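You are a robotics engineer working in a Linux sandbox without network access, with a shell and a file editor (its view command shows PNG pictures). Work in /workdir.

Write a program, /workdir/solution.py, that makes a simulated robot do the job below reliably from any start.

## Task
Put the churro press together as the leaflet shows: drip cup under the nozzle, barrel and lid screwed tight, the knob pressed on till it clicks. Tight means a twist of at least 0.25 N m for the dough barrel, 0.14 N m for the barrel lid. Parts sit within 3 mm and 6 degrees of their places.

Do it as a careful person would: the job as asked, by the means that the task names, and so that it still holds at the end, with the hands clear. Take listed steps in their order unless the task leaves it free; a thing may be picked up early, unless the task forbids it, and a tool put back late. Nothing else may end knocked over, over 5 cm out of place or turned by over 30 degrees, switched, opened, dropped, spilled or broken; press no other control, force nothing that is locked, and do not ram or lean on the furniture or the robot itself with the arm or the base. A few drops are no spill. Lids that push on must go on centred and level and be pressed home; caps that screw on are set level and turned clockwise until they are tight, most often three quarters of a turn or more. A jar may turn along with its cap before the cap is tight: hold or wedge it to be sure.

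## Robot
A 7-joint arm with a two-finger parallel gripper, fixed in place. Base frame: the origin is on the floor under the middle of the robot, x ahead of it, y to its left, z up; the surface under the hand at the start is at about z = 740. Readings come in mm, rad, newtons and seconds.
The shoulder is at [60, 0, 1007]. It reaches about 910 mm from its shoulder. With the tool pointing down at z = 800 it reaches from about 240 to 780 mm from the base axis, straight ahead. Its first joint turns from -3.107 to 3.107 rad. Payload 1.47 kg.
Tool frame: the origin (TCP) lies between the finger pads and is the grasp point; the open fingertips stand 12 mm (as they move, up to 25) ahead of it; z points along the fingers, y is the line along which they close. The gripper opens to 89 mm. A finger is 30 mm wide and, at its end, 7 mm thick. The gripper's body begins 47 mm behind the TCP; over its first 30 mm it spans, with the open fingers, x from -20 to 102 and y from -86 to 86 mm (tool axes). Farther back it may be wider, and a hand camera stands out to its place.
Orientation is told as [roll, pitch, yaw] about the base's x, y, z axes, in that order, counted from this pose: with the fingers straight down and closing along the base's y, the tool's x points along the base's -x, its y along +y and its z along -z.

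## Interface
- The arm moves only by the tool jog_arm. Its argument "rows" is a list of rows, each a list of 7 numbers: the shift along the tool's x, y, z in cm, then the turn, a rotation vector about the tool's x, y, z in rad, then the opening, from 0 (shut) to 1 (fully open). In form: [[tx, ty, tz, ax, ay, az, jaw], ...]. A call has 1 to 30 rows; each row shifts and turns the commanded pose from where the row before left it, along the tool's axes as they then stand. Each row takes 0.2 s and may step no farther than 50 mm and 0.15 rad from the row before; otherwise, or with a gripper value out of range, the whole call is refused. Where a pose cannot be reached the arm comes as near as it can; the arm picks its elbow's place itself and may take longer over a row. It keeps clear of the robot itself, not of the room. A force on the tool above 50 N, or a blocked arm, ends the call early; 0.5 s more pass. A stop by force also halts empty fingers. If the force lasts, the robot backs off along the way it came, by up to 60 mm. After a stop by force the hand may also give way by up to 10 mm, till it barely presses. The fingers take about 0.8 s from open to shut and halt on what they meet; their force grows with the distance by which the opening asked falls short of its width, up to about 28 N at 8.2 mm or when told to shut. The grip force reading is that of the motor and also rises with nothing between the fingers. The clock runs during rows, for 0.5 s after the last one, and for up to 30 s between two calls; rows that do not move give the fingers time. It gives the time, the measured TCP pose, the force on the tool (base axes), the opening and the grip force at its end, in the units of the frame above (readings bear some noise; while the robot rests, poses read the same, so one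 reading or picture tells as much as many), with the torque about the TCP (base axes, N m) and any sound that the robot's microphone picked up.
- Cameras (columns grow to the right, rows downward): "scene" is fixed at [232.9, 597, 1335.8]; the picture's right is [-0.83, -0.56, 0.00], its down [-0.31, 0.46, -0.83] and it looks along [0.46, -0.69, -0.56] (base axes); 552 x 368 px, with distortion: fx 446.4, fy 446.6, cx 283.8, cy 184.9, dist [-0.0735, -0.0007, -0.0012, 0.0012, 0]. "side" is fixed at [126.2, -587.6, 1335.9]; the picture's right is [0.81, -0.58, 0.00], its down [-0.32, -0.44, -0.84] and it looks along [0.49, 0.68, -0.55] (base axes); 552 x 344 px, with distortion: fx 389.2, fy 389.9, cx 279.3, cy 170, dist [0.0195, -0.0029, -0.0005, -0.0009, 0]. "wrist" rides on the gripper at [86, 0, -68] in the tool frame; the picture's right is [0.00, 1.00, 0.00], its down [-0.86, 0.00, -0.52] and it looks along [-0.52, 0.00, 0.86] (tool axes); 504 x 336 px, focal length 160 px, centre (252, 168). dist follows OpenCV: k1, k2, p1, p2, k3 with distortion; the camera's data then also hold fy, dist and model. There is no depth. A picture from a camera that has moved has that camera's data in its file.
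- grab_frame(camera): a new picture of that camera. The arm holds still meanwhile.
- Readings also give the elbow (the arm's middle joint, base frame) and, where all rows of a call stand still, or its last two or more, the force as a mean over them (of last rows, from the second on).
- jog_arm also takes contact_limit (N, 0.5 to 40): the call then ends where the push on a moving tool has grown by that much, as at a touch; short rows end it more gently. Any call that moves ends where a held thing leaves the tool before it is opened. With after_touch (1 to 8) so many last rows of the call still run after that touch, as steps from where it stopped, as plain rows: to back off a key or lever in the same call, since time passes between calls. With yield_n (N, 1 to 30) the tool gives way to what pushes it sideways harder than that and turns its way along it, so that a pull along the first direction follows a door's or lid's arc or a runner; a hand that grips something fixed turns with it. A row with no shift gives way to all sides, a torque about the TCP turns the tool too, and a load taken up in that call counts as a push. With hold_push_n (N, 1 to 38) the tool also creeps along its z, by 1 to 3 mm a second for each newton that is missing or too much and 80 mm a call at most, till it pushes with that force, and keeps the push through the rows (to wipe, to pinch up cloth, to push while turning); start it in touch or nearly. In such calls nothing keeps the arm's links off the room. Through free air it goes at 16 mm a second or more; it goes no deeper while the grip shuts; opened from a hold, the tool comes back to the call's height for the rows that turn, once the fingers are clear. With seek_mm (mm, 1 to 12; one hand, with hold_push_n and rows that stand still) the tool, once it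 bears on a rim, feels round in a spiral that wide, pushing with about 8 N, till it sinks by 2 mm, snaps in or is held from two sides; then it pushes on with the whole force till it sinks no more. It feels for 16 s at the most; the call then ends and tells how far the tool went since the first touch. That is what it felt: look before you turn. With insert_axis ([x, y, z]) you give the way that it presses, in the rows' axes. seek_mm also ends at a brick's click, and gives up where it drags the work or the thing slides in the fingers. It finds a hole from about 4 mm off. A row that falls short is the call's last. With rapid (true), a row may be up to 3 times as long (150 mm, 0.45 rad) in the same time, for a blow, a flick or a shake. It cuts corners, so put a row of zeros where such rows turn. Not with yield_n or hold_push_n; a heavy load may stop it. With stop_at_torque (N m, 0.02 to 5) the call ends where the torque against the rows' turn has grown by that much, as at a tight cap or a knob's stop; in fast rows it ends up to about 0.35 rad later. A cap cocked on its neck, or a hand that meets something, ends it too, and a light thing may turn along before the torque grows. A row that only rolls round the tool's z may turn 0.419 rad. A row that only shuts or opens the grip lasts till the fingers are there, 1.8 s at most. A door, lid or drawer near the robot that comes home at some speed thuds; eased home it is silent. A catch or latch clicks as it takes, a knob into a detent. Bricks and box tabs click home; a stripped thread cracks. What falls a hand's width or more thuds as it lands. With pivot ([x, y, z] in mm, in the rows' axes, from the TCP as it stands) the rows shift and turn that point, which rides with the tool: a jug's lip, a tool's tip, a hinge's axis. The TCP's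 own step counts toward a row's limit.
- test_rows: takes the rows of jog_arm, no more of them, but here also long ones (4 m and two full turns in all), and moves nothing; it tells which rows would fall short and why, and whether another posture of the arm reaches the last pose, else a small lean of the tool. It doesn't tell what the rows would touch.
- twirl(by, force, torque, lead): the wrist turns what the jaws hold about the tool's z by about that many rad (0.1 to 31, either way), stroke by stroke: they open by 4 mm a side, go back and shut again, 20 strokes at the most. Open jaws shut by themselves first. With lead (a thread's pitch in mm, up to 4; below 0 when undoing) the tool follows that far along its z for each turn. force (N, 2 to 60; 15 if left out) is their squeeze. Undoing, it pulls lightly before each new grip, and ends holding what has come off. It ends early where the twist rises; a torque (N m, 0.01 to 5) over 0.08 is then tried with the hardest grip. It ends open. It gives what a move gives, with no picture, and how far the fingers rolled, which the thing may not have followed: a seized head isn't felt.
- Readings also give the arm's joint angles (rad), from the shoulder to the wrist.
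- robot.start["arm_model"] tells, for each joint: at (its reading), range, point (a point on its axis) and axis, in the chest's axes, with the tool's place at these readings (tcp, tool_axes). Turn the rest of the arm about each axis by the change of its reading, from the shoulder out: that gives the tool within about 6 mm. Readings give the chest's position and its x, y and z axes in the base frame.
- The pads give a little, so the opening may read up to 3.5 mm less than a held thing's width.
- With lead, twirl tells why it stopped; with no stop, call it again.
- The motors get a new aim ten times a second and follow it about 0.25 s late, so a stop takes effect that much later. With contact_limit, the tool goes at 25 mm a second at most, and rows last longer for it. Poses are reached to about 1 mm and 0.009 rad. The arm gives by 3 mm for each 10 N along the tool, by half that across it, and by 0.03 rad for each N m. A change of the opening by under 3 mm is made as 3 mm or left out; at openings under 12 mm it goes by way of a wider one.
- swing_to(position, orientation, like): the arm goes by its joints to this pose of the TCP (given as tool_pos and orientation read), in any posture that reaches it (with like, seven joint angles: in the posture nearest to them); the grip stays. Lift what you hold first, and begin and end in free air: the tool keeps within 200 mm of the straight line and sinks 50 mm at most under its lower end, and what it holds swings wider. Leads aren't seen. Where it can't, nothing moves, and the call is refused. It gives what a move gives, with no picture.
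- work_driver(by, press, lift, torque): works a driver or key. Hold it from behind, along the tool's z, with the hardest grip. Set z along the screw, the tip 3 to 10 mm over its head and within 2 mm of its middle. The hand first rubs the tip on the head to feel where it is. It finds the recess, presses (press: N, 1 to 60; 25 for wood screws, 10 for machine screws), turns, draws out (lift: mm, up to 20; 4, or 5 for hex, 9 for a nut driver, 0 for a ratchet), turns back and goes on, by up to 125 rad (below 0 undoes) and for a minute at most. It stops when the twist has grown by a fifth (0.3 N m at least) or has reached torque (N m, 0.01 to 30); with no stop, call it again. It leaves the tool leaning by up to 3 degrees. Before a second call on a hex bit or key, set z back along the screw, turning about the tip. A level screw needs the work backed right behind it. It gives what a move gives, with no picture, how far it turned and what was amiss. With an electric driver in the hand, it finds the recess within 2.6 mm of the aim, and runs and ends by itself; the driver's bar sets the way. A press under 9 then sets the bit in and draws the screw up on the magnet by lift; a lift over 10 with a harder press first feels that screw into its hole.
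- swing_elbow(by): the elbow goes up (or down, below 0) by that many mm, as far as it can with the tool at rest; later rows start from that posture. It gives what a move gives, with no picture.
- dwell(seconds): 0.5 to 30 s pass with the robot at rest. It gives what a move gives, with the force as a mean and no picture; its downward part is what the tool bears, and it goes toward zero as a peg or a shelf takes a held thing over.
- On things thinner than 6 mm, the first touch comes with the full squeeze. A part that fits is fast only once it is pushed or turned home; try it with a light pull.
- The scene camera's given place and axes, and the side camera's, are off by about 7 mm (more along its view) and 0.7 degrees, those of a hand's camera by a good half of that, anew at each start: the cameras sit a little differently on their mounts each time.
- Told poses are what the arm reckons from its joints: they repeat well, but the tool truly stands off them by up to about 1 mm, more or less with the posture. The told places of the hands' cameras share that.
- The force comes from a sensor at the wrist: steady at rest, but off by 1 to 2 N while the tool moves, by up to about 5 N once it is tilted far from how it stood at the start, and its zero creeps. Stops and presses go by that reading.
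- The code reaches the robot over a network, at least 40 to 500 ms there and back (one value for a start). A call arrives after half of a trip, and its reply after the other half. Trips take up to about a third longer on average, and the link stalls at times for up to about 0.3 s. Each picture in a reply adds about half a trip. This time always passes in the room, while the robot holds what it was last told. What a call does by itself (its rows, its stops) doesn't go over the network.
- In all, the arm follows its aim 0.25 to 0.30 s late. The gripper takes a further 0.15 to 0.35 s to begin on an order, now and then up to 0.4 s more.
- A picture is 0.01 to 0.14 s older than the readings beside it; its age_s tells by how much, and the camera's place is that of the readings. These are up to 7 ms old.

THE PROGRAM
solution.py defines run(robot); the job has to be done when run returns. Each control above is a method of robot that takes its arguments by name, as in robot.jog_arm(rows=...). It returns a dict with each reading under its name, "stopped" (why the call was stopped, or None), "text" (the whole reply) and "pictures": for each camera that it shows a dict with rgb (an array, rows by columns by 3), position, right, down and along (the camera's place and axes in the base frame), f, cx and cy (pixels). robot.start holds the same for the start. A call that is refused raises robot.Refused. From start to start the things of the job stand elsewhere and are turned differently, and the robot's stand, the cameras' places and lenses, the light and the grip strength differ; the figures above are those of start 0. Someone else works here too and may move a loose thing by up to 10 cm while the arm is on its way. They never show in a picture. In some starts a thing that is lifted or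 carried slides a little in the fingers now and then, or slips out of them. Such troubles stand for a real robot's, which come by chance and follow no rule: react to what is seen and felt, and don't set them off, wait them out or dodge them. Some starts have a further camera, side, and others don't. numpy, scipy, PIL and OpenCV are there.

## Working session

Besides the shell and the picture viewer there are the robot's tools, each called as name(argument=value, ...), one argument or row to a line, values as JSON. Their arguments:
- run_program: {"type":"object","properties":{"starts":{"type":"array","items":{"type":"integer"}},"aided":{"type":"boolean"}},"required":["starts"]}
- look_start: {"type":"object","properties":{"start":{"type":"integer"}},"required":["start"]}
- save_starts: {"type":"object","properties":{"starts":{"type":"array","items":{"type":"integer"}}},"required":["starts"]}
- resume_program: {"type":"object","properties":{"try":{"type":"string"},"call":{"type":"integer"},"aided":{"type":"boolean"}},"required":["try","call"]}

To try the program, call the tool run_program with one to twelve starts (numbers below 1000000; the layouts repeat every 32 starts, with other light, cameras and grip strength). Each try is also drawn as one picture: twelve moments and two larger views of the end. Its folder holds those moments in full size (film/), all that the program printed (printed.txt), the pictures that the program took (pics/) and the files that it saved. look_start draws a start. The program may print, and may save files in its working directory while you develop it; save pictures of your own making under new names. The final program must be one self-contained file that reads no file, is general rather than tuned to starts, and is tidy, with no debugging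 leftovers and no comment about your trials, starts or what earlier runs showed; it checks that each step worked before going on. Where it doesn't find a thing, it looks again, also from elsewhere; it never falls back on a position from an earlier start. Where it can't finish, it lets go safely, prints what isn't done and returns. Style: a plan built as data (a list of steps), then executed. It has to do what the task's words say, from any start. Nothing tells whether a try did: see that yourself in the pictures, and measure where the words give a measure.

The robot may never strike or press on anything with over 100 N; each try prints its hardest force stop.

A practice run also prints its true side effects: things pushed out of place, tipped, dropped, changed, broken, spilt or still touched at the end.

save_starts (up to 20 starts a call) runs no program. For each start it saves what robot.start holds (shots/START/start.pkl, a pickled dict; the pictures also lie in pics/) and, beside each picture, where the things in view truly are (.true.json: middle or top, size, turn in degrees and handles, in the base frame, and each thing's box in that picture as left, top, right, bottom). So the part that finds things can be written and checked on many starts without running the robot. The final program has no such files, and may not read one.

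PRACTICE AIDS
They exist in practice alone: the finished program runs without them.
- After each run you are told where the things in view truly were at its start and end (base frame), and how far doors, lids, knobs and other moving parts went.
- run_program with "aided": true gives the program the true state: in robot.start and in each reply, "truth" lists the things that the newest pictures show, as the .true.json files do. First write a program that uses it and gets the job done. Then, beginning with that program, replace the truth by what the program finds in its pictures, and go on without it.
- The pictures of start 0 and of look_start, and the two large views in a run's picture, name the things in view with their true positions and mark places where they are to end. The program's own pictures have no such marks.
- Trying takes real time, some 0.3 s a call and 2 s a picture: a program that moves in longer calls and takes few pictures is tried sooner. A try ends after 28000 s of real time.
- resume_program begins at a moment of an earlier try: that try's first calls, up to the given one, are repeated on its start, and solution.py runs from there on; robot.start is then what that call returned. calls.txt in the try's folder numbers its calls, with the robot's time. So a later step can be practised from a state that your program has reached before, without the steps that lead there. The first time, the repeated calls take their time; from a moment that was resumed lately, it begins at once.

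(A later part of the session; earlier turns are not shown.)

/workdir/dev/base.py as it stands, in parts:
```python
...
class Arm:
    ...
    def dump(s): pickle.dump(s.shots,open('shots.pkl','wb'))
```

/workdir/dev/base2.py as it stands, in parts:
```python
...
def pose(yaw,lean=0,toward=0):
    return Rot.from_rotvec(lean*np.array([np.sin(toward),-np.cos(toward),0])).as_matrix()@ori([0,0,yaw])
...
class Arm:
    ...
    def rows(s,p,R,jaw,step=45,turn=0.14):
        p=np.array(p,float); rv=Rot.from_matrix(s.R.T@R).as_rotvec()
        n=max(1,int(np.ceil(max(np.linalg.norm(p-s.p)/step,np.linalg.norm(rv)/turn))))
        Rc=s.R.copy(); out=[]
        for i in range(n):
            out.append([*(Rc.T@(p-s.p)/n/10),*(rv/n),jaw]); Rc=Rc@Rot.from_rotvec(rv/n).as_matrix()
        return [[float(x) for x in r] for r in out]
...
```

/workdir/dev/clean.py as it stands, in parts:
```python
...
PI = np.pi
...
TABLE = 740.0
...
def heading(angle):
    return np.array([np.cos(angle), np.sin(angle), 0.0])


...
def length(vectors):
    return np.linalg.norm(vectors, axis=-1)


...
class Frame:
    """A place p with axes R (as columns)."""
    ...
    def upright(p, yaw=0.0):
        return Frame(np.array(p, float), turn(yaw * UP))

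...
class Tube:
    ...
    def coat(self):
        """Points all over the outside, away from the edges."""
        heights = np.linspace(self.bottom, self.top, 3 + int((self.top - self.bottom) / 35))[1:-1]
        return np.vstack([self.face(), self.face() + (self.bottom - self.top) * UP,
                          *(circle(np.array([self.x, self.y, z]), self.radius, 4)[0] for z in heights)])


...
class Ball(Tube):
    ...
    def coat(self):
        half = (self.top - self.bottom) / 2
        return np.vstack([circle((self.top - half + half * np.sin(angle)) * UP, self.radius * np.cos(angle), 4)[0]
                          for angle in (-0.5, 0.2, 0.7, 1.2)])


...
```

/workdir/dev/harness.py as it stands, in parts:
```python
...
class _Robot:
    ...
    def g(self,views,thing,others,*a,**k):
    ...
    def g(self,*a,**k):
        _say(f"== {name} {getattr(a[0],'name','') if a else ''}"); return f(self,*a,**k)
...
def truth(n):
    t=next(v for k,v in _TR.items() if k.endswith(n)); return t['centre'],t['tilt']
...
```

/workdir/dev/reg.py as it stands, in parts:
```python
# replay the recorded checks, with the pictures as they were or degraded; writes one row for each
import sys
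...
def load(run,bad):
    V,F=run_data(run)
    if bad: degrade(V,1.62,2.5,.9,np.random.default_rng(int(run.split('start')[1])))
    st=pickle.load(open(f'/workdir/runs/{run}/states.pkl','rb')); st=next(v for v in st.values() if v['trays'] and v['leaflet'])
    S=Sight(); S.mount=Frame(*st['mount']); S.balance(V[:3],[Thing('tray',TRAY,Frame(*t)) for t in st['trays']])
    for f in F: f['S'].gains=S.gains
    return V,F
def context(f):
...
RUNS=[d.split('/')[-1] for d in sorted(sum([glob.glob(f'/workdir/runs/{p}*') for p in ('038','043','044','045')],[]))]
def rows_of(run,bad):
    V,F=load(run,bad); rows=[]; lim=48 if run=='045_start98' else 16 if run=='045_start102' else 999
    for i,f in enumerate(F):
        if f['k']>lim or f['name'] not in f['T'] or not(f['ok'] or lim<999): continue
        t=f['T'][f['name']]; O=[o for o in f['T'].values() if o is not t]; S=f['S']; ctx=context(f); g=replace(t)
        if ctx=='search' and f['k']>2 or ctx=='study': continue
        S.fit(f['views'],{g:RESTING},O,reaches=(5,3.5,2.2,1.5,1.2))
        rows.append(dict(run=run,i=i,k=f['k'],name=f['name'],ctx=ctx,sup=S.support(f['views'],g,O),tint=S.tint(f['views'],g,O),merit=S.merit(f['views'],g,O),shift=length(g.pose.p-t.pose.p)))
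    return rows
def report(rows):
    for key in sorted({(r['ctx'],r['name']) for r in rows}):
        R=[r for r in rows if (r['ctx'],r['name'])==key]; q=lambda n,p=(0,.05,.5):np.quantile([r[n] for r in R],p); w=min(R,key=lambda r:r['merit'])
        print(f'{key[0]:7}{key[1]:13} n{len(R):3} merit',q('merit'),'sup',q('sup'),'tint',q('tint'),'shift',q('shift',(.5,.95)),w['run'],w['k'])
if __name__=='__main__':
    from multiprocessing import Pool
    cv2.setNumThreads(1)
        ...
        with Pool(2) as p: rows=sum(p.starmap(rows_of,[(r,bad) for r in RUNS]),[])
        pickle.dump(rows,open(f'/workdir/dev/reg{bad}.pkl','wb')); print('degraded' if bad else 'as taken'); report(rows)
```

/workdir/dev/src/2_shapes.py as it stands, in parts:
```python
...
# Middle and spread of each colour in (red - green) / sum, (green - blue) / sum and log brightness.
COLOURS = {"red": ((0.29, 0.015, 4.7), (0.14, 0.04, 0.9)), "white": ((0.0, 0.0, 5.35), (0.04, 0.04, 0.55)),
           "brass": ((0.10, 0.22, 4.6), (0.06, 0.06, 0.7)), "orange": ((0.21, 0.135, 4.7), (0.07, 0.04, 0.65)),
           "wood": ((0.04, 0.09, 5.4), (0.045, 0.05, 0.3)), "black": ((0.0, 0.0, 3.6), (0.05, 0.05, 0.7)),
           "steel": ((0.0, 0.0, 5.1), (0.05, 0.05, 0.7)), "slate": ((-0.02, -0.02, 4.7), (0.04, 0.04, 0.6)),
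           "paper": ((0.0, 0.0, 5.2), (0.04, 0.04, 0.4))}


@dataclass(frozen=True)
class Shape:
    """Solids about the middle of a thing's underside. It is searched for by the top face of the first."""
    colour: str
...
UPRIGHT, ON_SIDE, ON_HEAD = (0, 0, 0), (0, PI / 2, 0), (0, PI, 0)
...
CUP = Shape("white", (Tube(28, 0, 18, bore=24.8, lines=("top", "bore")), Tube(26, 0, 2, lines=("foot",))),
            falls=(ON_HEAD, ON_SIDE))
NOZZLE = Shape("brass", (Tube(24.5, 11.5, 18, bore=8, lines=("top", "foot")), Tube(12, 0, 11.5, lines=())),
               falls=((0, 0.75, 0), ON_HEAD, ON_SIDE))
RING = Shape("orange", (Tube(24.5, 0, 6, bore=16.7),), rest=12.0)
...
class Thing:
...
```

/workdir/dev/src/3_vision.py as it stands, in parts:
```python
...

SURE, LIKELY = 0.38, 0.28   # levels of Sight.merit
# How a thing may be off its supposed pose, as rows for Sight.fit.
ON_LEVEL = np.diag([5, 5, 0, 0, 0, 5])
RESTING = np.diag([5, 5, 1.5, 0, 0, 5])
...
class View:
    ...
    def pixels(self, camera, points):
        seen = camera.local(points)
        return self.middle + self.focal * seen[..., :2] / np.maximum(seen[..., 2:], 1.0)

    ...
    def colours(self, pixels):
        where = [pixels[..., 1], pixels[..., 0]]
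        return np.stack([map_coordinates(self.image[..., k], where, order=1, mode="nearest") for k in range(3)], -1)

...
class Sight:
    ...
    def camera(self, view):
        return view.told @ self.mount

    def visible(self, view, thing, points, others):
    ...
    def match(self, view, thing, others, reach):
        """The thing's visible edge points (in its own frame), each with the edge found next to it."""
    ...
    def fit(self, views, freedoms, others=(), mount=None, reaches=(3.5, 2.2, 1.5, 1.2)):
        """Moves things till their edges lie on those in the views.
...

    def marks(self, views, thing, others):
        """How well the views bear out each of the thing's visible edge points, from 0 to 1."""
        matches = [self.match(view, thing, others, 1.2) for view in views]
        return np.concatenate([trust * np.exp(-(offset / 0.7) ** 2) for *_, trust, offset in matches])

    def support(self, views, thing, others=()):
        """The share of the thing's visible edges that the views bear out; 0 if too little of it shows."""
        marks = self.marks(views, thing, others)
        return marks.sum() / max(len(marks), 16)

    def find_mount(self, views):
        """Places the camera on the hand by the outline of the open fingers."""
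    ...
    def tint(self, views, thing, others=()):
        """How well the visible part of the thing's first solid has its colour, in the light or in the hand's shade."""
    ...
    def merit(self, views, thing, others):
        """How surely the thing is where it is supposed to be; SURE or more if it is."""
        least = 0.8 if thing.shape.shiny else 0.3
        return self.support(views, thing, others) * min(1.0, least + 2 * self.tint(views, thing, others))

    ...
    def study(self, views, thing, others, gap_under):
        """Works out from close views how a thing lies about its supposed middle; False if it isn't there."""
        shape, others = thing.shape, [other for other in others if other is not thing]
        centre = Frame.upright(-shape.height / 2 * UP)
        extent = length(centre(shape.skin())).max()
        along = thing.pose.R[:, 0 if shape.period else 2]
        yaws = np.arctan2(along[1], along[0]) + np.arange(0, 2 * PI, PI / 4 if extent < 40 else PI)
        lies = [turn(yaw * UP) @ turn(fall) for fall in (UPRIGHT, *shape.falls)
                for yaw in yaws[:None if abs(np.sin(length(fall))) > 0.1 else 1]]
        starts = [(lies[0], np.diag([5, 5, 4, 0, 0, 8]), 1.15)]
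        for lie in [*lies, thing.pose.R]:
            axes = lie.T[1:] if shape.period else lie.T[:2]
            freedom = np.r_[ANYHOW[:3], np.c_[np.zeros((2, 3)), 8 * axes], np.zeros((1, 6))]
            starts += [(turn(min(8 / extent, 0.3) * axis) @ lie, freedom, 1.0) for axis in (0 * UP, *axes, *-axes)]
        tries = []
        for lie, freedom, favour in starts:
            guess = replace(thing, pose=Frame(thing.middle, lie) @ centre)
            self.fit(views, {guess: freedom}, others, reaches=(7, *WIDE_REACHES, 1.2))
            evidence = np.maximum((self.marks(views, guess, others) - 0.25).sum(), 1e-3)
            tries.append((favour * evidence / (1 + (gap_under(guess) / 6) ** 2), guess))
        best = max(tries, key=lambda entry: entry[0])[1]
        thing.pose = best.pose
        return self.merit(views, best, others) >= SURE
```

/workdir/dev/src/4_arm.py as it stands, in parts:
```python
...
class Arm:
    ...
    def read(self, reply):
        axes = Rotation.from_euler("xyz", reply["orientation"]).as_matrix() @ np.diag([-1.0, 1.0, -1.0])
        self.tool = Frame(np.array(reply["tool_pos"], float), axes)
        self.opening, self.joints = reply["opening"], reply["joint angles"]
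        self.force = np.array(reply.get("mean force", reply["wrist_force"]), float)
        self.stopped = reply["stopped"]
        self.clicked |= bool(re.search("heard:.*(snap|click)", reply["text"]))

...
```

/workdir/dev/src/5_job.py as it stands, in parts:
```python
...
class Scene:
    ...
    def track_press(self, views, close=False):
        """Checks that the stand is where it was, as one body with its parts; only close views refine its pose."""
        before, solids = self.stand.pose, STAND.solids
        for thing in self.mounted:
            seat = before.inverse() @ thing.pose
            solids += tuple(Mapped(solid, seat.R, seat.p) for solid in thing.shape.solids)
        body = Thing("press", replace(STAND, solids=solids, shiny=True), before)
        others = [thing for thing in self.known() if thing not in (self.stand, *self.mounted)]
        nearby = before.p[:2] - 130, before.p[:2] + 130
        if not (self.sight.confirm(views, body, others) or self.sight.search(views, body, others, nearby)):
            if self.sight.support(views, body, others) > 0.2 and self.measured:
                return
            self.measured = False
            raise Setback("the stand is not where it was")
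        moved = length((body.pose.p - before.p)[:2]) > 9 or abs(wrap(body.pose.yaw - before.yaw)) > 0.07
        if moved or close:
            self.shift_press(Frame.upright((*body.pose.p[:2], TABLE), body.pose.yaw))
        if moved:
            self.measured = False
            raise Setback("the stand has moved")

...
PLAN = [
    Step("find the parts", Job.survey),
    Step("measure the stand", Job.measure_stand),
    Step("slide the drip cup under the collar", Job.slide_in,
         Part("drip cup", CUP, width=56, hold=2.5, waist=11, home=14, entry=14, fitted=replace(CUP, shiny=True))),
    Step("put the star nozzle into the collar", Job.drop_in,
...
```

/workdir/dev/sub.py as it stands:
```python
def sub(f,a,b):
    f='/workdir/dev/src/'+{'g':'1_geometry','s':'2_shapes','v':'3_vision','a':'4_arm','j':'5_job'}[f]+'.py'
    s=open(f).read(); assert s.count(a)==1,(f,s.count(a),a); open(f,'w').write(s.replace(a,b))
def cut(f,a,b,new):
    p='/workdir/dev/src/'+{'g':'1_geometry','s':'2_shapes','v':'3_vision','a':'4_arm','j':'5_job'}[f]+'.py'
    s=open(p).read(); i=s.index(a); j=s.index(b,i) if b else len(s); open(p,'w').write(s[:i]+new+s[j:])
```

```bash
cd /workdir; cat > dev/reg2.py <<'E'
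# merits of wrong fits: the thing supposed somewhere it isn't
import sys
exec(open('/workdir/dev/reg.py').read().split("if __name__=='__main__':\n    from")[0])
PARTS=[s.part for s in PLAN if s.part]
def false_rows(run,bad):
    V,F=load(run,bad); rows=[]; rng=np.random.default_rng(1); lim=48 if run=='045_start98' else 16 if run=='045_start102' else 999
    for i,f in enumerate(F):
        if f['k']>lim or f['name'] not in f['T'] or not f['ok']: continue
        t=f['T'][f['name']]; O=[o for o in f['T'].values() if o is not t]; S=f['S']; ctx=context(f)
        def trial(g,O,ctx,name,truth=None,fr=RESTING):
            S.fit(f['views'],{g:fr},O,reaches=(5,3.5,2.2,1.5,1.2))
            if truth is None or length((g.pose.p-truth.p)[:2])>5:
                rows.append(dict(run=run,i=i,k=f['k'],name=name,ctx=ctx,sup=S.support(f['views'],g,O),tint=S.tint(f['views'],g,O),merit=S.merit(f['views'],g,O),shift=0 if truth is None else length(g.pose.p-truth.p)))
        if ctx in('far','hover','search') or ctx.startswith('press') and rng.random()<.4:
            for d in (rng.uniform(7,20),rng.uniform(20,70)):
                trial(replace(t,pose=Frame.upright(t.pose.p+d*heading(rng.uniform(0,7)),t.pose.yaw+rng.normal()*.2)),O,ctx,f['name'],t.pose)
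        if ctx=='seated':
            n=[p.name for p in PARTS].index(f['name'])
            if n<7 and n>0:
                p=PARTS[n+1]; st=f['T']['stand']
                trial(Thing(p.name,p.fitted or p.shape,Frame.upright(np.r_[st.pose.p[:2],TABLE+p.home],st.pose.yaw+PI/2)),[o for o in f['T'].values() if o.name!=p.name],'absent',p.name,fr=np.diag([2,2,3,3,3,3]))
        if ctx=='press0' and f['k'] in(3,4,5) and len(f['views'])==1:
            for p in PARTS[:2]: trial(Thing(p.name,p.fitted or p.shape,Frame.upright(np.r_[t.pose.p[:2],TABLE+p.home])),[t],'absent',p.name,fr=ON_LEVEL if p is PARTS[0] else np.diag([2,2,3,3,3,3]))
    return rows
def freport(rows):
    for key in sorted({(r['ctx'],r['name']) for r in rows}):
        R=[r for r in rows if (r['ctx'],r['name'])==key]; q=lambda n,p=(.5,.95,1):np.quantile([r[n] for r in R],p); w=max(R,key=lambda r:r['merit'])
        print(f'{key[0]:7}{key[1]:13} n{len(R):3} merit',q('merit'),'sup',q('sup'),'tint',q('tint'),w['run'],w['k'],round(w['shift']))
if __name__=='__main__':
    from multiprocessing import Pool
    cv2.setNumThreads(1)
    for bad in eval(sys.argv[1]):
        with Pool(2) as p: rows=sum(p.starmap(false_rows,[(r,bad) for r in RUNS]),[])
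        pickle.dump(rows,open(f'/workdir/dev/false{bad}.pkl','wb')); print('degraded' if bad else 'as taken'); freport(rows)
E
time OMP_NUM_THREADS=1 OPENBLAS_NUM_THREADS=1 python dev/reg2.py '[0,1]'
```

```text
as taken
absent barrel lid    n 30 merit [0.17 0.24 0.24] sup [0.21 0.29 0.29] tint [0.25 0.29 0.32] 044_start31 37 0
absent cross handle  n 30 merit [0.17 0.2  0.22] sup [0.18 0.23 0.24] tint [0.33 0.4  0.42] 045_start97 53 0
absent dough barrel  n 30 merit [0.1  0.13 0.14] sup [0.26 0.34 0.37] tint [0.04 0.05 0.06] 045_start97 24 0
absent drip cup      n 93 merit [0.21 0.3  0.32] sup [0.27 0.37 0.41] tint [0. 0. 0.] 038_start12 3 0
absent plunger       n 30 merit [0.08 0.1  0.1 ] sup [0.16 0.22 0.24] tint [0.09 0.16 0.21] 045_start103 31 0
absent sealing ring  n 30 merit [0.18 0.22 0.22] sup [0.27 0.36 0.38] tint [0.19 0.23 0.23] 044_start25 18 0
absent star nozzle   n 93 merit [0.14 0.22 0.23] sup [0.48 0.72 0.75] tint [0. 0. 0.] 045_start99 5 0
absent top knob      n 29 merit [0.04 0.07 0.1 ] sup [0.12 0.19 0.3 ] tint [0.03 0.04 0.04] 043_start17 58 0
far    barrel lid    n120 merit [0.14 0.23 0.26] sup [0.15 0.23 0.26] tint [0.36 0.68 0.79] 045_start99 6 11
far    cross handle  n191 merit [0.14 0.31 0.51] sup [0.23 0.43 0.51] tint [0.22 0.53 0.81] 044_start29 63 21
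far    dough barrel  n151 merit [0.2  0.28 0.35] sup [0.21 0.28 0.35] tint [0.65 0.85 0.91] 045_start96 25 5
far    drip cup      n 34 merit [0.16 0.26 0.29] sup [0.16 0.26 0.29] tint [0.81 0.85 0.87] 044_start29 10 12
far    plunger       n243 merit [0.2  0.33 0.48] sup [0.2  0.33 0.48] tint [0.8  0.9  0.93] 043_start23 23 7
far    sealing ring  n100 merit [0.08 0.27 0.35] sup [0.2  0.36 0.4 ] tint [0.06 0.29 0.34] 043_start23 17 8
far    star nozzle   n 43 merit [0.08 0.16 0.28] sup [0.19 0.28 0.36] tint [0.04 0.23 0.34] 038_start11 22 27
far    top knob      n232 merit [0.17 0.28 0.33] sup [0.2  0.3  0.37] tint [0.32 0.89 0.95] 045_start97 38 11
hover  barrel lid    n 64 merit [0.15 0.22 0.26] sup [0.15 0.22 0.26] tint [0.5  0.75 0.84] 045_start99 47 8
hover  cross handle  n 62 merit [0.1  0.15 0.2 ] sup [0.17 0.37 0.47] tint [0.15 0.24 0.32] 043_start19 59 25
hover  dough barrel  n 60 merit [0.17 0.24 0.28] sup [0.17 0.24 0.28] tint [0.73 0.83 0.85] 043_start16 35 45
hover  drip cup      n 62 merit [0.18 0.27 0.29] sup [0.18 0.27 0.29] tint [0.74 0.82 0.83] 045_start99 15 53
hover  sealing ring  n 64 merit [0.12 0.22 0.34] sup [0.19 0.27 0.34] tint [0.16 0.34 0.38] 045_start99 28 8
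hover  star nozzle   n 59 merit [0.13 0.2  0.21] sup [0.15 0.21 0.22] tint [0.33 0.62 0.65] 043_start17 14 9
hover  top knob      n 57 merit [0.19 0.29 0.42] sup [0.19 0.29 0.42] tint [0.85 0.93 0.95] 045_start99 60 12
press0 press         n154 merit [0.19 0.26 0.43] sup [0.19 0.26 0.43] tint [0.62 0.75 0.9 ] 043_start23 14 28
press1 press         n285 merit [0.21 0.31 0.37] sup [0.21 0.31 0.37] tint [0.42 0.63 0.73] 044_start25 41 8
search barrel lid    n 36 merit [0.2  0.23 0.25] sup [0.2  0.23 0.25] tint [0.37 0.4  0.41] 043_start21 2 31
search cross handle  n 44 merit [0.05 0.59 0.63] sup [0.13 0.59 0.63] tint [0.03 0.68 0.72] 045_start99 2 7
search dough barrel  n 66 merit [0.16 0.23 0.24] sup [0.16 0.23 0.28] tint [0.69 0.76 0.76] 045_start103 2 41
search drip cup      n 65 merit [0.19 0.26 0.28] sup [0.2  0.26 0.28] tint [0.46 0.7  0.71] 045_start96 2 23
search plunger       n 64 merit [0.18 0.26 0.26] sup [0.18 0.26 0.26] tint [0.57 0.71 0.72] 045_start97 2 56
search press         n  6 merit [0.2  0.34 0.34] sup [0.2  0.34 0.34] tint [0.61 0.72 0.73] 038_start1 3 7
search sealing ring  n 68 merit [0.14 0.31 0.34] sup [0.21 0.34 0.37] tint [0.16 0.35 0.37] 045_start103 2 9
search stand         n 64 merit [0.18 0.23 0.3 ] sup [0.19 0.23 0.3 ] tint [0.55 0.66 0.68] 043_start17 2 12
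search star nozzle   n 34 merit [0.05 0.07 0.15] sup [0.17 0.21 0.22] tint [0.   0.02 0.31] 038_start11 18 21
search top knob      n 40 merit [0.12 0.19 0.42] sup [0.16 0.23 0.42] tint [0.25 0.38 0.42] 038_start2 69 6
degraded
absent barrel lid    n 30 merit [0.15 0.22 0.23] sup [0.2  0.26 0.28] tint [0.25 0.3  0.31] 038_start15 38 0
absent cross handle  n 30 merit [0.17 0.21 0.24] sup [0.17 0.21 0.25] tint [0.34 0.39 0.39] 044_start26 44 0
absent dough barrel  n 30 merit [0.09 0.12 0.13] sup [0.26 0.31 0.32] tint [0.03 0.05 0.07] 044_start26 24 0
absent drip cup      n 93 merit [0.21 0.27 0.3 ] sup [0.27 0.34 0.38] tint [0. 0. 0.] 044_start30 5 0
absent plunger       n 30 merit [0.1  0.14 0.16] sup [0.2  0.25 0.25] tint [0.09 0.2  0.25] 043_start22 31 0
absent sealing ring  n 30 merit [0.18 0.22 0.23] sup [0.31 0.37 0.39] tint [0.13 0.18 0.22] 044_start29 22 0
absent star nozzle   n 93 merit [0.09 0.14 0.18] sup [0.31 0.47 0.59] tint [0. 0. 0.] 045_start99 5 0
absent top knob      n 29 merit [0.06 0.08 0.09] sup [0.17 0.22 0.23] tint [0.03 0.04 0.04] 038_start12 50 0
far    barrel lid    n119 merit [0.17 0.24 0.32] sup [0.18 0.25 0.32] tint [0.35 0.71 0.78] 044_start30 6 11
far    cross handle  n191 merit [0.14 0.26 0.49] sup [0.22 0.41 0.5 ] tint [0.22 0.52 0.78] 044_start29 63 22
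far    dough barrel  n167 merit [0.21 0.28 0.31] sup [0.21 0.28 0.31] tint [0.67 0.86 0.91] 045_start101 25 10
far    drip cup      n 34 merit [0.17 0.26 0.28] sup [0.17 0.26 0.28] tint [0.79 0.86 0.86] 044_start29 10 13
far    plunger       n247 merit [0.21 0.31 0.55] sup [0.21 0.31 0.55] tint [0.8  0.9  0.94] 038_start13 26 7
far    sealing ring  n100 merit [0.08 0.2  0.31] sup [0.21 0.31 0.35] tint [0.05 0.25 0.34] 043_start23 23 10
far    star nozzle   n 58 merit [0.09 0.17 0.32] sup [0.23 0.3  0.32] tint [0.03 0.23 0.35] 038_start11 22 28
far    top knob      n235 merit [0.19 0.29 0.38] sup [0.22 0.31 0.38] tint [0.3  0.87 0.95] 045_start103 38 11
hover  barrel lid    n 68 merit [0.21 0.25 0.27] sup [0.22 0.25 0.27] tint [0.52 0.82 0.87] 044_start25 39 13
hover  cross handle  n 62 merit [0.13 0.17 0.21] sup [0.21 0.33 0.51] tint [0.15 0.24 0.32] 043_start19 59 25
hover  dough barrel  n 60 merit [0.19 0.23 0.24] sup [0.19 0.23 0.24] tint [0.74 0.82 0.85] 043_start16 35 44
hover  drip cup      n 62 merit [0.19 0.27 0.29] sup [0.19 0.27 0.29] tint [0.72 0.81 0.85] 045_start102 7 9
hover  sealing ring  n 64 merit [0.15 0.24 0.3 ] sup [0.22 0.28 0.31] tint [0.16 0.34 0.4 ] 045_start99 28 8
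hover  star nozzle   n 60 merit [0.19 0.25 0.27] sup [0.2  0.26 0.27] tint [0.33 0.62 0.65] 043_start19 14 11
hover  top knob      n 58 merit [0.24 0.36 0.41] sup [0.25 0.36 0.41] tint [0.84 0.92 0.94] 038_start15 66 24
press0 press         n154 merit [0.21 0.28 0.37] sup [0.21 0.28 0.37] tint [0.61 0.75 0.79] 043_start23 14 28
press1 press         n298 merit [0.21 0.29 0.32] sup [0.21 0.29 0.32] tint [0.42 0.63 0.77] 043_start22 50 7
search barrel lid    n 36 merit [0.21 0.25 0.25] sup [0.21 0.25 0.25] tint [0.38 0.41 0.43] 043_start21 2 31
search cross handle  n 55 merit [0.05 0.55 0.58] sup [0.15 0.55 0.58] tint [0.03 0.73 0.75] 043_start21 2 8
search dough barrel  n 66 merit [0.17 0.2  0.21] sup [0.17 0.21 0.21] tint [0.69 0.76 0.77] 043_start21 2 15
search drip cup      n 65 merit [0.18 0.21 0.23] sup [0.2  0.23 0.23] tint [0.44 0.7  0.71] 043_start17 2 21
search plunger       n 64 merit [0.18 0.24 0.26] sup [0.18 0.24 0.26] tint [0.57 0.73 0.75] 044_start27 2 58
search press         n  6 merit [0.21 0.31 0.32] sup [0.21 0.31 0.32] tint [0.6  0.72 0.73] 038_start1 3 7
search sealing ring  n 68 merit [0.12 0.23 0.32] sup [0.2  0.28 0.32] tint [0.15 0.32 0.35] 044_start28 2 9
search stand         n 64 merit [0.18 0.21 0.21] sup [0.19 0.21 0.21] tint [0.55 0.66 0.66] 043_start17 2 12
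search star nozzle   n 34 merit [0.06 0.08 0.14] sup [0.2  0.23 0.27] tint [0.   0.01 0.27] 038_start11 18 21
search top knob      n 40 merit [0.16 0.21 0.25] sup [0.19 0.24 0.26] tint [0.24 0.36 0.4 ] 038_start2 69 9
real	3m8.562s
user	5m31.722s
sys	0m6.676s
```

```bash
cd /workdir; cat > dev/reg3.py <<'E'
# compare ways to rate a fit: true and false trials are fitted once, then rated in several ways
import sys
exec(open('/workdir/dev/reg2.py').read().split("def false_rows")[0])
def variants(S,views,g,O):
    out={}
    for view in views:
        cam=S.camera(view)
        pts,n,found,trust,off=S.match(view,g,O,1.2); pix=found-n*off[:,None]; t=n[:,::-1]*(1,-1)
        def d(w,h=.5): return view.colours(found+h*w)-view.colours(found-h*w)
        peak=length(d(n)); along=length(d(t)); along2=length(d(t,1.5))/3
        D=pix[:,None]-pix[None]; lat=np.abs((D*n[:,None]).sum(-1)); lon=np.abs((D*t[:,None]).sum(-1)); par=np.abs(n@n.T)>.9
        for name,k,al,tol,merge in (('base',0,along,.7,0),('k4',4,along,.7,0),('k16',16,along,.7,0),('k16b',16,along2,.7,0),('k16b t1',16,along2,1.,0),('k36b t1',36,along2,1.,0),('k16b m',16,along2,.7,3),('k36b t1 m',36,along2,1.,3)):
            m=trust*np.exp(-(off/tol)**2)*peak**2/(peak**2+k*al**2+1e-9)
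            if merge and len(m):
                twin=par&(lon<2)&(lat>.7)&(lat<merge); m=np.maximum(m,(twin*m[None]).max(1))
            out.setdefault(name,[]).extend(m)
    return {k:sum(v)/max(len(v),16) for k,v in out.items()}
def all_rows(run,bad):
    V,F=load(run,bad); rows=[]; rng=np.random.default_rng(1); lim=48 if run=='045_start98' else 16 if run=='045_start102' else 999
    for i,f in enumerate(F):
        if f['k']>lim or f['name'] not in f['T'] or not(f['ok'] or lim<999): continue
        t=f['T'][f['name']]; O=[o for o in f['T'].values() if o is not t]; S=f['S']; ctx=context(f)
        if ctx=='search' and f['k']>2 or ctx=='study': continue
        def trial(g,O,ctx,name,true,truth=None,fr=RESTING):
            S.fit(f['views'],{g:fr},O,reaches=(5,3.5,2.2,1.5,1.2))
            if truth is None or length((g.pose.p-truth.p)[:2])>8:
                rows.append(dict(run=run,k=f['k'],name=name,ctx=ctx,true=true,tint=S.tint(f['views'],g,O),**variants(S,f['views'],g,O)))
        trial(replace(t),O,ctx,f['name'],1)
        if ctx in('hover','search') or (ctx.startswith('press') or ctx=='far') and rng.random()<.4:
            trial(replace(t,pose=Frame.upright(t.pose.p+rng.uniform(10,60)*heading(rng.uniform(0,7)),t.pose.yaw+rng.normal()*.2)),O,ctx,f['name'],0,t.pose)
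        if ctx=='seated':
            n=[p.name for p in PARTS].index(f['name'])
            if n<7 and n>0:
                p=PARTS[n+1]; st=f['T']['stand']
                trial(Thing(p.name,p.fitted or p.shape,Frame.upright(np.r_[st.pose.p[:2],TABLE+p.home],st.pose.yaw+PI/2)),[o for o in f['T'].values() if o.name!=p.name],'seated',p.name,0,fr=np.diag([2,2,3,3,3,3]))
    return rows
if __name__=='__main__':
    from multiprocessing import Pool
    cv2.setNumThreads(1)
    for bad in (0,1):
        with Pool(2) as p: rows=sum(p.starmap(all_rows,[(r,bad) for r in RUNS]),[])
        pickle.dump(rows,open(f'/workdir/dev/var{bad}.pkl','wb'))
        for v in list(rows[0])[6:]:
            m=lambda tr:[r[v]*min(1,(.8 if r['name']=='press' else .3)+2*r['tint']) for r in rows if r['true']==tr and not(r['ctx']=='far' and tr and r['name'] in('star nozzle','sealing ring'))]
            a,b=np.quantile(m(1),[0,.003,.01,.05,.5]),np.quantile(m(0),[.5,.95,.99,.997])
            print(bad,f'{v:10} true',a,'false',b,'ratio %.2f'%(a[2]/b[2]))
E
sed -i 's/^PARTS=.*//' /dev/null; time OMP_NUM_THREADS=1 OPENBLAS_NUM_THREADS=1 python dev/reg3.py
```

```text
0 base       true [0.34 0.4  0.44 0.52 0.7 ] false [0.16 0.26 0.32 0.52] ratio 1.40
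0 k4         true [0.27 0.32 0.36 0.44 0.63] false [0.08 0.15 0.21 0.42] ratio 1.75
0 k16        true [0.19 0.25 0.29 0.36 0.54] false [0.05 0.11 0.16 0.35] ratio 1.83
0 k16b       true [0.19 0.25 0.3  0.38 0.57] false [0.05 0.12 0.17 0.35] ratio 1.80
0 k16b t1    true [0.25 0.3  0.36 0.45 0.63] false [0.07 0.15 0.21 0.41] ratio 1.75
0 k36b t1    true [0.19 0.24 0.29 0.38 0.56] false [0.05 0.11 0.16 0.35] ratio 1.79
0 k16b m     true [0.19 0.3  0.34 0.42 0.61] false [0.06 0.13 0.18 0.39] ratio 1.85
0 k36b t1 m  true [0.21 0.28 0.33 0.42 0.6 ] false [0.05 0.12 0.18 0.38] ratio 1.88
1 base       true [0.27 0.31 0.34 0.39 0.56] false [0.18 0.26 0.31 0.5 ] ratio 1.09
1 k4         true [0.2  0.24 0.26 0.3  0.48] false [0.08 0.16 0.19 0.39] ratio 1.37
1 k16        true [0.15 0.17 0.19 0.23 0.4 ] false [0.05 0.11 0.14 0.33] ratio 1.34
1 k16b       true [0.16 0.19 0.21 0.24 0.42] false [0.06 0.12 0.15 0.33] ratio 1.35
1 k16b t1    true [0.21 0.24 0.27 0.31 0.48] false [0.07 0.15 0.18 0.37] ratio 1.47
1 k36b t1    true [0.16 0.19 0.21 0.25 0.42] false [0.05 0.11 0.14 0.32] ratio 1.47
1 k16b m     true [0.17 0.21 0.24 0.29 0.47] false [0.07 0.13 0.18 0.37] ratio 1.33
1 k36b t1 m  true [0.17 0.2  0.23 0.28 0.46] false [0.06 0.12 0.17 0.34] ratio 1.39sed: couldn't edit /dev/null: not a regular file

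real	4m6.877s
user	7m27.960s
sys	0m7.966s
```

```bash
cd /workdir; cat > dev/cols.py <<'E'
import sys
exec(open('/workdir/dev/reg.py').read().split("if __name__=='__main__':\n    from")[0])
def col_rows(run):
    V,F=load(run,0); rows=[]; lim=48 if run=='045_start98' else 16 if run=='045_start102' else 999
    for f in F:
        if f['k']>lim or f['name'] not in f['T'] or not(f['ok'] or lim<999): continue
        t=f['T'][f['name']]; O=[o for o in f['T'].values() if o is not t]; S=f['S']; ctx=context(f)
        if ctx=='search' and f['k']>2 or ctx=='study': continue
        pts=t.pose(t.shape.solids[0].coat()); v=f['views'][-1] if ctx!='search' else f['views'][1]; p=pts[S.visible(v,t,pts,O)]
        if len(p)<3: continue
        rgb=v.colours(v.pixels(S.camera(v),p))*S.gains; tot=rgb.sum(1)+30
        rows.append((f['name'],ctx,np.median(np.c_[(rgb[:,0]-rgb[:,1])/tot,(rgb[:,1]-rgb[:,2])/tot,np.log(tot/3)],0)))
    return rows
if __name__=='__main__':
    from multiprocessing import Pool
    with Pool(2) as p: rows=sum(p.map(col_rows,RUNS),[])
    np.set_printoptions(precision=3)
    for key in sorted({r[:2] for r in rows}):
        A=np.array([r[2] for r in rows if r[:2]==key]); print(f'{key[0]:13}{key[1]:7}',*[np.quantile(A[:,k],[0,.5,1]).round(3 if k<2 else 1) for k in range(3)])
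E
OMP_NUM_THREADS=1 OPENBLAS_NUM_THREADS=1 python dev/cols.py
```

```text
barrel lid   far     [0.152 0.262 0.391] [-0.003  0.01   0.029] [4.1 4.5 5. ]
barrel lid   held    [0.192 0.316 0.365] [0.005 0.02  0.033] [3.8 4.2 4.4]
barrel lid   hover   [0.265 0.341 0.383] [0.011 0.02  0.03 ] [3.9 4.1 4.3]
barrel lid   search  [0.368 0.397 0.408] [0.022 0.027 0.034] [4.7 4.8 4.9]
barrel lid   seated  [0.192 0.277 0.365] [0.007 0.015 0.027] [4.2 4.5 4.7]
cross handle far     [0.016 0.053 0.089] [0.062 0.086 0.105] [4.5 5.3 5.5]
cross handle held    [0.064 0.089 0.101] [0.08  0.11  0.121] [4.2 4.5 4.8]
cross handle hover   [0.079 0.092 0.099] [0.098 0.111 0.119] [4.3 4.5 4.6]
cross handle search  [0.013 0.054 0.069] [0.08  0.096 0.103] [5.2 5.3 5.4]
cross handle seated  [0.067 0.083 0.092] [0.092 0.106 0.114] [4.5 4.8 5. ]
dough barrel far     [-0.005  0.005  0.093] [-0.003  0.009  0.033] [4.3 4.5 4.9]
dough barrel held    [-0.     0.032  0.071] [0.005 0.029 0.04 ] [4.2 4.6 4.8]
dough barrel hover   [-0.008  0.014  0.071] [0.    0.018 0.031] [4.3 4.5 4.7]
dough barrel search  [0.002 0.012 0.029] [0.006 0.016 0.029] [4.6 4.8 4.8]
dough barrel seated  [0.056 0.072 0.095] [0.016 0.025 0.036] [4.4 4.6 4.8]
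drip cup     far     [-0.012 -0.006  0.004] [-0.009  0.006  0.016] [4.7 5.1 5.3]
drip cup     held    [-0.013  0.003  0.036] [-0.006  0.01   0.034] [4.3 4.7 4.9]
drip cup     hover   [-0.014 -0.005  0.006] [-0.008  0.005  0.021] [4.7 4.9 5. ]
drip cup     search  [-0.014 -0.005  0.008] [-0.014  0.001  0.015] [5.2 5.4 5.5]
drip cup     seated  [0.028 0.056 0.112] [0.008 0.017 0.029] [3.8 4.3 4.5]
plunger      far     [-0.016 -0.005  0.01 ] [-0.007  0.007  0.018] [4.9 5.3 5.6]
plunger      held    [-0.009 -0.001  0.008] [-0.005  0.014  0.023] [4.8 4.9 5.2]
plunger      search  [-0.015 -0.006  0.023] [-0.009  0.003  0.025] [5.4 5.5 5.5]
plunger      seated  [-0.003  0.016  0.031] [-0.016  0.016  0.028] [4.2 4.5 4.9]
press        press0  [0.119 0.319 0.392] [-0.002  0.025  0.054] [3.5 4.3 5. ]
press        press1  [0.034 0.164 0.275] [-0.008  0.008  0.031] [4.3 4.7 5.5]
sealing ring far     [0.101 0.177 0.223] [0.093 0.116 0.135] [4.4 5.  5.2]
sealing ring held    [0.234 0.247 0.273] [0.135 0.149 0.167] [3.8 4.2 4.4]
sealing ring hover   [0.245 0.261 0.276] [0.139 0.156 0.165] [4.  4.2 4.4]
sealing ring search  [0.13  0.161 0.196] [0.113 0.123 0.138] [4.8 5.1 5.2]
sealing ring seated  [0.234 0.256 0.284] [0.13  0.142 0.158] [4.  4.1 4.2]
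stand        search  [0.091 0.148 0.222] [-0.007  0.002  0.017] [4.8 5.1 5.3]
star nozzle  far     [-0.019  0.002  0.082] [-0.012  0.097  0.233] [4.9 5.4 5.6]
star nozzle  held    [0.087 0.106 0.144] [0.208 0.227 0.248] [3.9 4.3 4.6]
star nozzle  hover   [0.094 0.125 0.138] [0.221 0.237 0.252] [3.9 4.1 4.4]
star nozzle  search  [0.096 0.111 0.134] [0.201 0.22  0.244] [4.2 4.4 4.6]
star nozzle  seated  [0.124 0.149 0.179] [0.217 0.228 0.236] [3.7 4.  4.3]
top knob     far     [-0.021 -0.01   0.022] [-0.012 -0.006  0.021] [3.5 4.3 4.6]
top knob     held    [-0.011  0.009  0.02 ] [-0.01   0.01   0.026] [3.1 3.5 3.8]
top knob     hover   [-0.008  0.008  0.017] [-0.009  0.009  0.022] [3.3 3.5 3.9]
top knob     search  [-0.02  -0.009  0.005] [-0.014 -0.007  0.   ] [4.2 4.4 4.5]
top knob     seated  [0.018 0.033 0.047] [0.013 0.031 0.043] [3.9 4.  4.3]
```

```bash
cd /workdir; cat > /tmp/ed.py <<'E'
exec(open('/workdir/dev/sub.py').read())
cut('v','    def marks(self, views, thing, others):','    def support(','''    def marks(self, views, thing, others):
        """How well the views bear out each of the thing's visible edge points, in place and direction, from 0 to 1."""
        marks = []
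        for view in views:
            _, normals, found, trust, offset = self.match(view, thing, others, 1.2)
            across, along = (length(view.colours(found + way) - view.colours(found - way))
                             for way in (0.5 * normals, normals[:, ::-1] * (1.5, -1.5)))
            marks.extend(trust * np.exp(-offset ** 2) * across ** 2 / (across ** 2 + 1.8 * along ** 2 + 1e-9))
        return np.array(marks)

''')
sub('v','SURE, LIKELY = 0.38, 0.28','SURE, LIKELY = 0.23, 0.17')
sub('v','others) - 0.25).sum()','others) - 0.15).sum()')
sub('j','self.sight.support(views, body, others) > 0.2 and','self.sight.support(views, body, others) > 0.11 and')
cut('s','COLOURS = ','\n\n@dataclass','''COLOURS = {"red": ((0.29, 0.015, 4.7), (0.14, 0.04, 0.9)), "white": ((0.0, 0.0, 5.35), (0.04, 0.04, 0.55)),
           "brass": ((0.10, 0.22, 4.6), (0.06, 0.06, 0.7)), "orange": ((0.21, 0.135, 4.7), (0.07, 0.04, 0.65)),
           "wood": ((0.055, 0.095, 5.4), (0.045, 0.05, 0.3)), "black": ((0.0, 0.0, 3.6), (0.05, 0.05, 0.7)),
           "steel": ((0.02, 0.01, 5.1), (0.05, 0.05, 0.7)), "slate": ((-0.02, -0.02, 4.7), (0.04, 0.04, 0.6)),
           "paper": ((0.0, 0.0, 5.2), (0.04, 0.04, 0.4)), "rosy": ((0.05, 0.015, 4.7), (0.05, 0.04, 0.7))}
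''')
sub('s','''            falls=(ON_HEAD, ON_SIDE))
NOZZLE''','''            falls=(ON_HEAD, ON_SIDE))
SHADED_CUP = replace(CUP, colour="rosy")
NOZZLE''')
sub('j','fitted=replace(CUP, shiny=True)','fitted=SHADED_CUP')
E
python /tmp/ed.py; sed -i "s/    for f in F: f\['S'\].gains=S.gains/    for f in F:\n        f['S'].gains=S.gains\n        if f['name']=='drip cup' and f['name'] in f['T'] and context(f)=='seated': f['T']['drip cup'].shape=SHADED_CUP/" dev/reg.py; grep -n "fitted\|_enc" dev/harness.py | head; cat > dev/both.py <<'E'
import pickle,numpy as np
np.set_printoptions(precision=2,suppress=True)
T=[pickle.load(open(f'/workdir/dev/reg{b}.pkl','rb')) for b in (0,1)]; Fa=sum([pickle.load(open(f'/workdir/dev/false{b}.pkl','rb')) for b in (0,1)],[])
for key in sorted({(r['ctx'],r['name']) for r in T[0]}):
    a,b=([r['merit'] for r in R if (r['ctx'],r['name'])==key] for R in T); f=[r['merit'] for r in Fa if (r['ctx'].replace('absent','seated'),r['name'])==key and not 0<r['shift']<8] or [0]
    print(f'{key[0]:7}{key[1]:13} real',np.quantile(a,[0,.05,.5]),'degraded',np.quantile(b,[0,.05,.5]),'false',np.quantile(f,[.5,.95,1]))
E
export OMP_NUM_THREADS=1 OPENBLAS_NUM_THREADS=1; python dev/reg.py '[0,1]' >/dev/null; python dev/reg2.py '[0,1]' > /dev/null; python dev/both.py
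```

```text
32:def _enc(sh):
48:        _LOG.append((name,len(_R[0].shots)-1,len(views),thing.name,ok,mvec(self.mount),{t.name:(t.pose.p,t.pose.R,_enc(t.shape)) for t in [*others,thing] if t.pose is not None},None if before is None else (before.p,before.R)))
79:        if j.things[p.name] in j.press(): j.things[p.name].shape=p.fitted or p.shape
far    barrel lid    real [0.5  0.51 0.62] degraded [0.39 0.44 0.51] false [0.06 0.1  0.13]
far    cross handle  real [0.66 0.69 0.78] degraded [0.55 0.58 0.66] false [0.09 0.26 0.52]
far    dough barrel  real [0.35 0.5  0.75] degraded [0.28 0.31 0.59] false [0.09 0.13 0.19]
far    drip cup      real [0.55 0.6  0.77] degraded [0.38 0.38 0.46] false [0.07 0.11 0.19]
far    plunger       real [0.49 0.54 0.63] degraded [0.43 0.45 0.52] false [0.09 0.18 0.32]
far    sealing ring  real [0.4  0.51 0.6 ] degraded [0.22 0.28 0.5 ] false [0.03 0.12 0.19]
far    star nozzle   real [0.31 0.49 0.7 ] degraded [0.24 0.24 0.44] false [0.03 0.06 0.09]
far    top knob      real [0.28 0.37 0.64] degraded [0.21 0.27 0.59] false [0.06 0.13 0.2 ]
held   barrel lid    real [0.49 0.54 0.63] degraded [0.39 0.43 0.49] false [0. 0. 0.]
held   cross handle  real [0.54 0.58 0.7 ] degraded [0.38 0.42 0.54] false [0. 0. 0.]
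held   dough barrel  real [0.29 0.46 0.6 ] degraded [0.21 0.33 0.46] false [0. 0. 0.]
held   drip cup      real [0.51 0.59 0.72] degraded [0.4  0.46 0.61] false [0. 0. 0.]
held   plunger       real [0.49 0.52 0.6 ] degraded [0.3  0.34 0.43] false [0. 0. 0.]
held   sealing ring  real [0.36 0.4  0.51] degraded [0.3  0.33 0.39] false [0. 0. 0.]
held   star nozzle   real [0.46 0.54 0.63] degraded [0.34 0.38 0.47] false [0. 0. 0.]
held   top knob      real [0.39 0.53 0.69] degraded [0.34 0.4  0.56] false [0. 0. 0.]
hover  barrel lid    real [0.58 0.62 0.69] degraded [0.5  0.51 0.56] false [0.07 0.15 0.15]
hover  cross handle  real [0.54 0.72 0.83] degraded [0.5  0.58 0.68] false [0.07 0.12 0.2 ]
hover  dough barrel  real [0.36 0.4  0.53] degraded [0.29 0.3  0.37] false [0.07 0.13 0.17]
hover  drip cup      real [0.75 0.77 0.85] degraded [0.66 0.67 0.72] false [0.09 0.16 0.22]
hover  sealing ring  real [0.52 0.54 0.59] degraded [0.45 0.45 0.49] false [0.06 0.13 0.19]
hover  star nozzle   real [0.59 0.61 0.68] degraded [0.47 0.52 0.57] false [0.07 0.12 0.16]
hover  top knob      real [0.4  0.49 0.57] degraded [0.34 0.36 0.46] false [0.08 0.17 0.22]
press0 press         real [0.44 0.48 0.61] degraded [0.36 0.4  0.46] false [0.09 0.17 0.41]
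press1 press         real [0.32 0.39 0.55] degraded [0.21 0.27 0.35] false [0.1  0.16 0.27]
search barrel lid    real [0.52 0.54 0.64] degraded [0.47 0.51 0.56] false [0.05 0.07 0.08]
search cross handle  real [0.63 0.65 0.77] degraded [0.58 0.59 0.69] false [0.03 0.41 0.49]
search dough barrel  real [0.48 0.49 0.6 ] degraded [0.36 0.38 0.44] false [0.07 0.11 0.14]
search drip cup      real [0.49 0.53 0.73] degraded [0.38 0.4  0.46] false [0.07 0.11 0.14]
search plunger       real [0.44 0.45 0.56] degraded [0.37 0.39 0.44] false [0.08 0.12 0.14]
search sealing ring  real [0.52 0.55 0.6 ] degraded [0.42 0.44 0.5 ] false [0.05 0.18 0.21]
search stand         real [0.41 0.44 0.56] degraded [0.36 0.37 0.42] false [0.09 0.12 0.17]
search star nozzle   real [0.55 0.6  0.69] degraded [0.49 0.49 0.57] false [0.03 0.04 0.06]
search top knob      real [0.61 0.64 0.79] degraded [0.61 0.65 0.77] false [0.05 0.08 0.17]
seated barrel lid    real [0.57 0.59 0.65] degraded [0.45 0.46 0.52] false [0.1  0.15 0.17]
seated cross handle  real [0.55 0.58 0.68] degraded [0.42 0.47 0.51] false [0.08 0.12 0.14]
seated dough barrel  real [0.52 0.56 0.63] degraded [0.43 0.47 0.53] false [0.07 0.1  0.11]
seated drip cup      real [0.25 0.29 0.53] degraded [0.27 0.29 0.38] false [0.04 0.06 0.07]
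seated plunger       real [0.27 0.32 0.49] degraded [0.24 0.27 0.32] false [0.03 0.04 0.05]
seated sealing ring  real [0.67 0.69 0.77] degraded [0.51 0.55 0.62] false [0.1  0.14 0.15]
seated star nozzle   real [0.36 0.39 0.66] degraded [0.26 0.29 0.39] false [0.08 0.15 0.2 ]
seated top knob      real [0.57 0.64 0.73] degraded [0.44 0.54 0.71] false [0.02 0.04 0.05]
```

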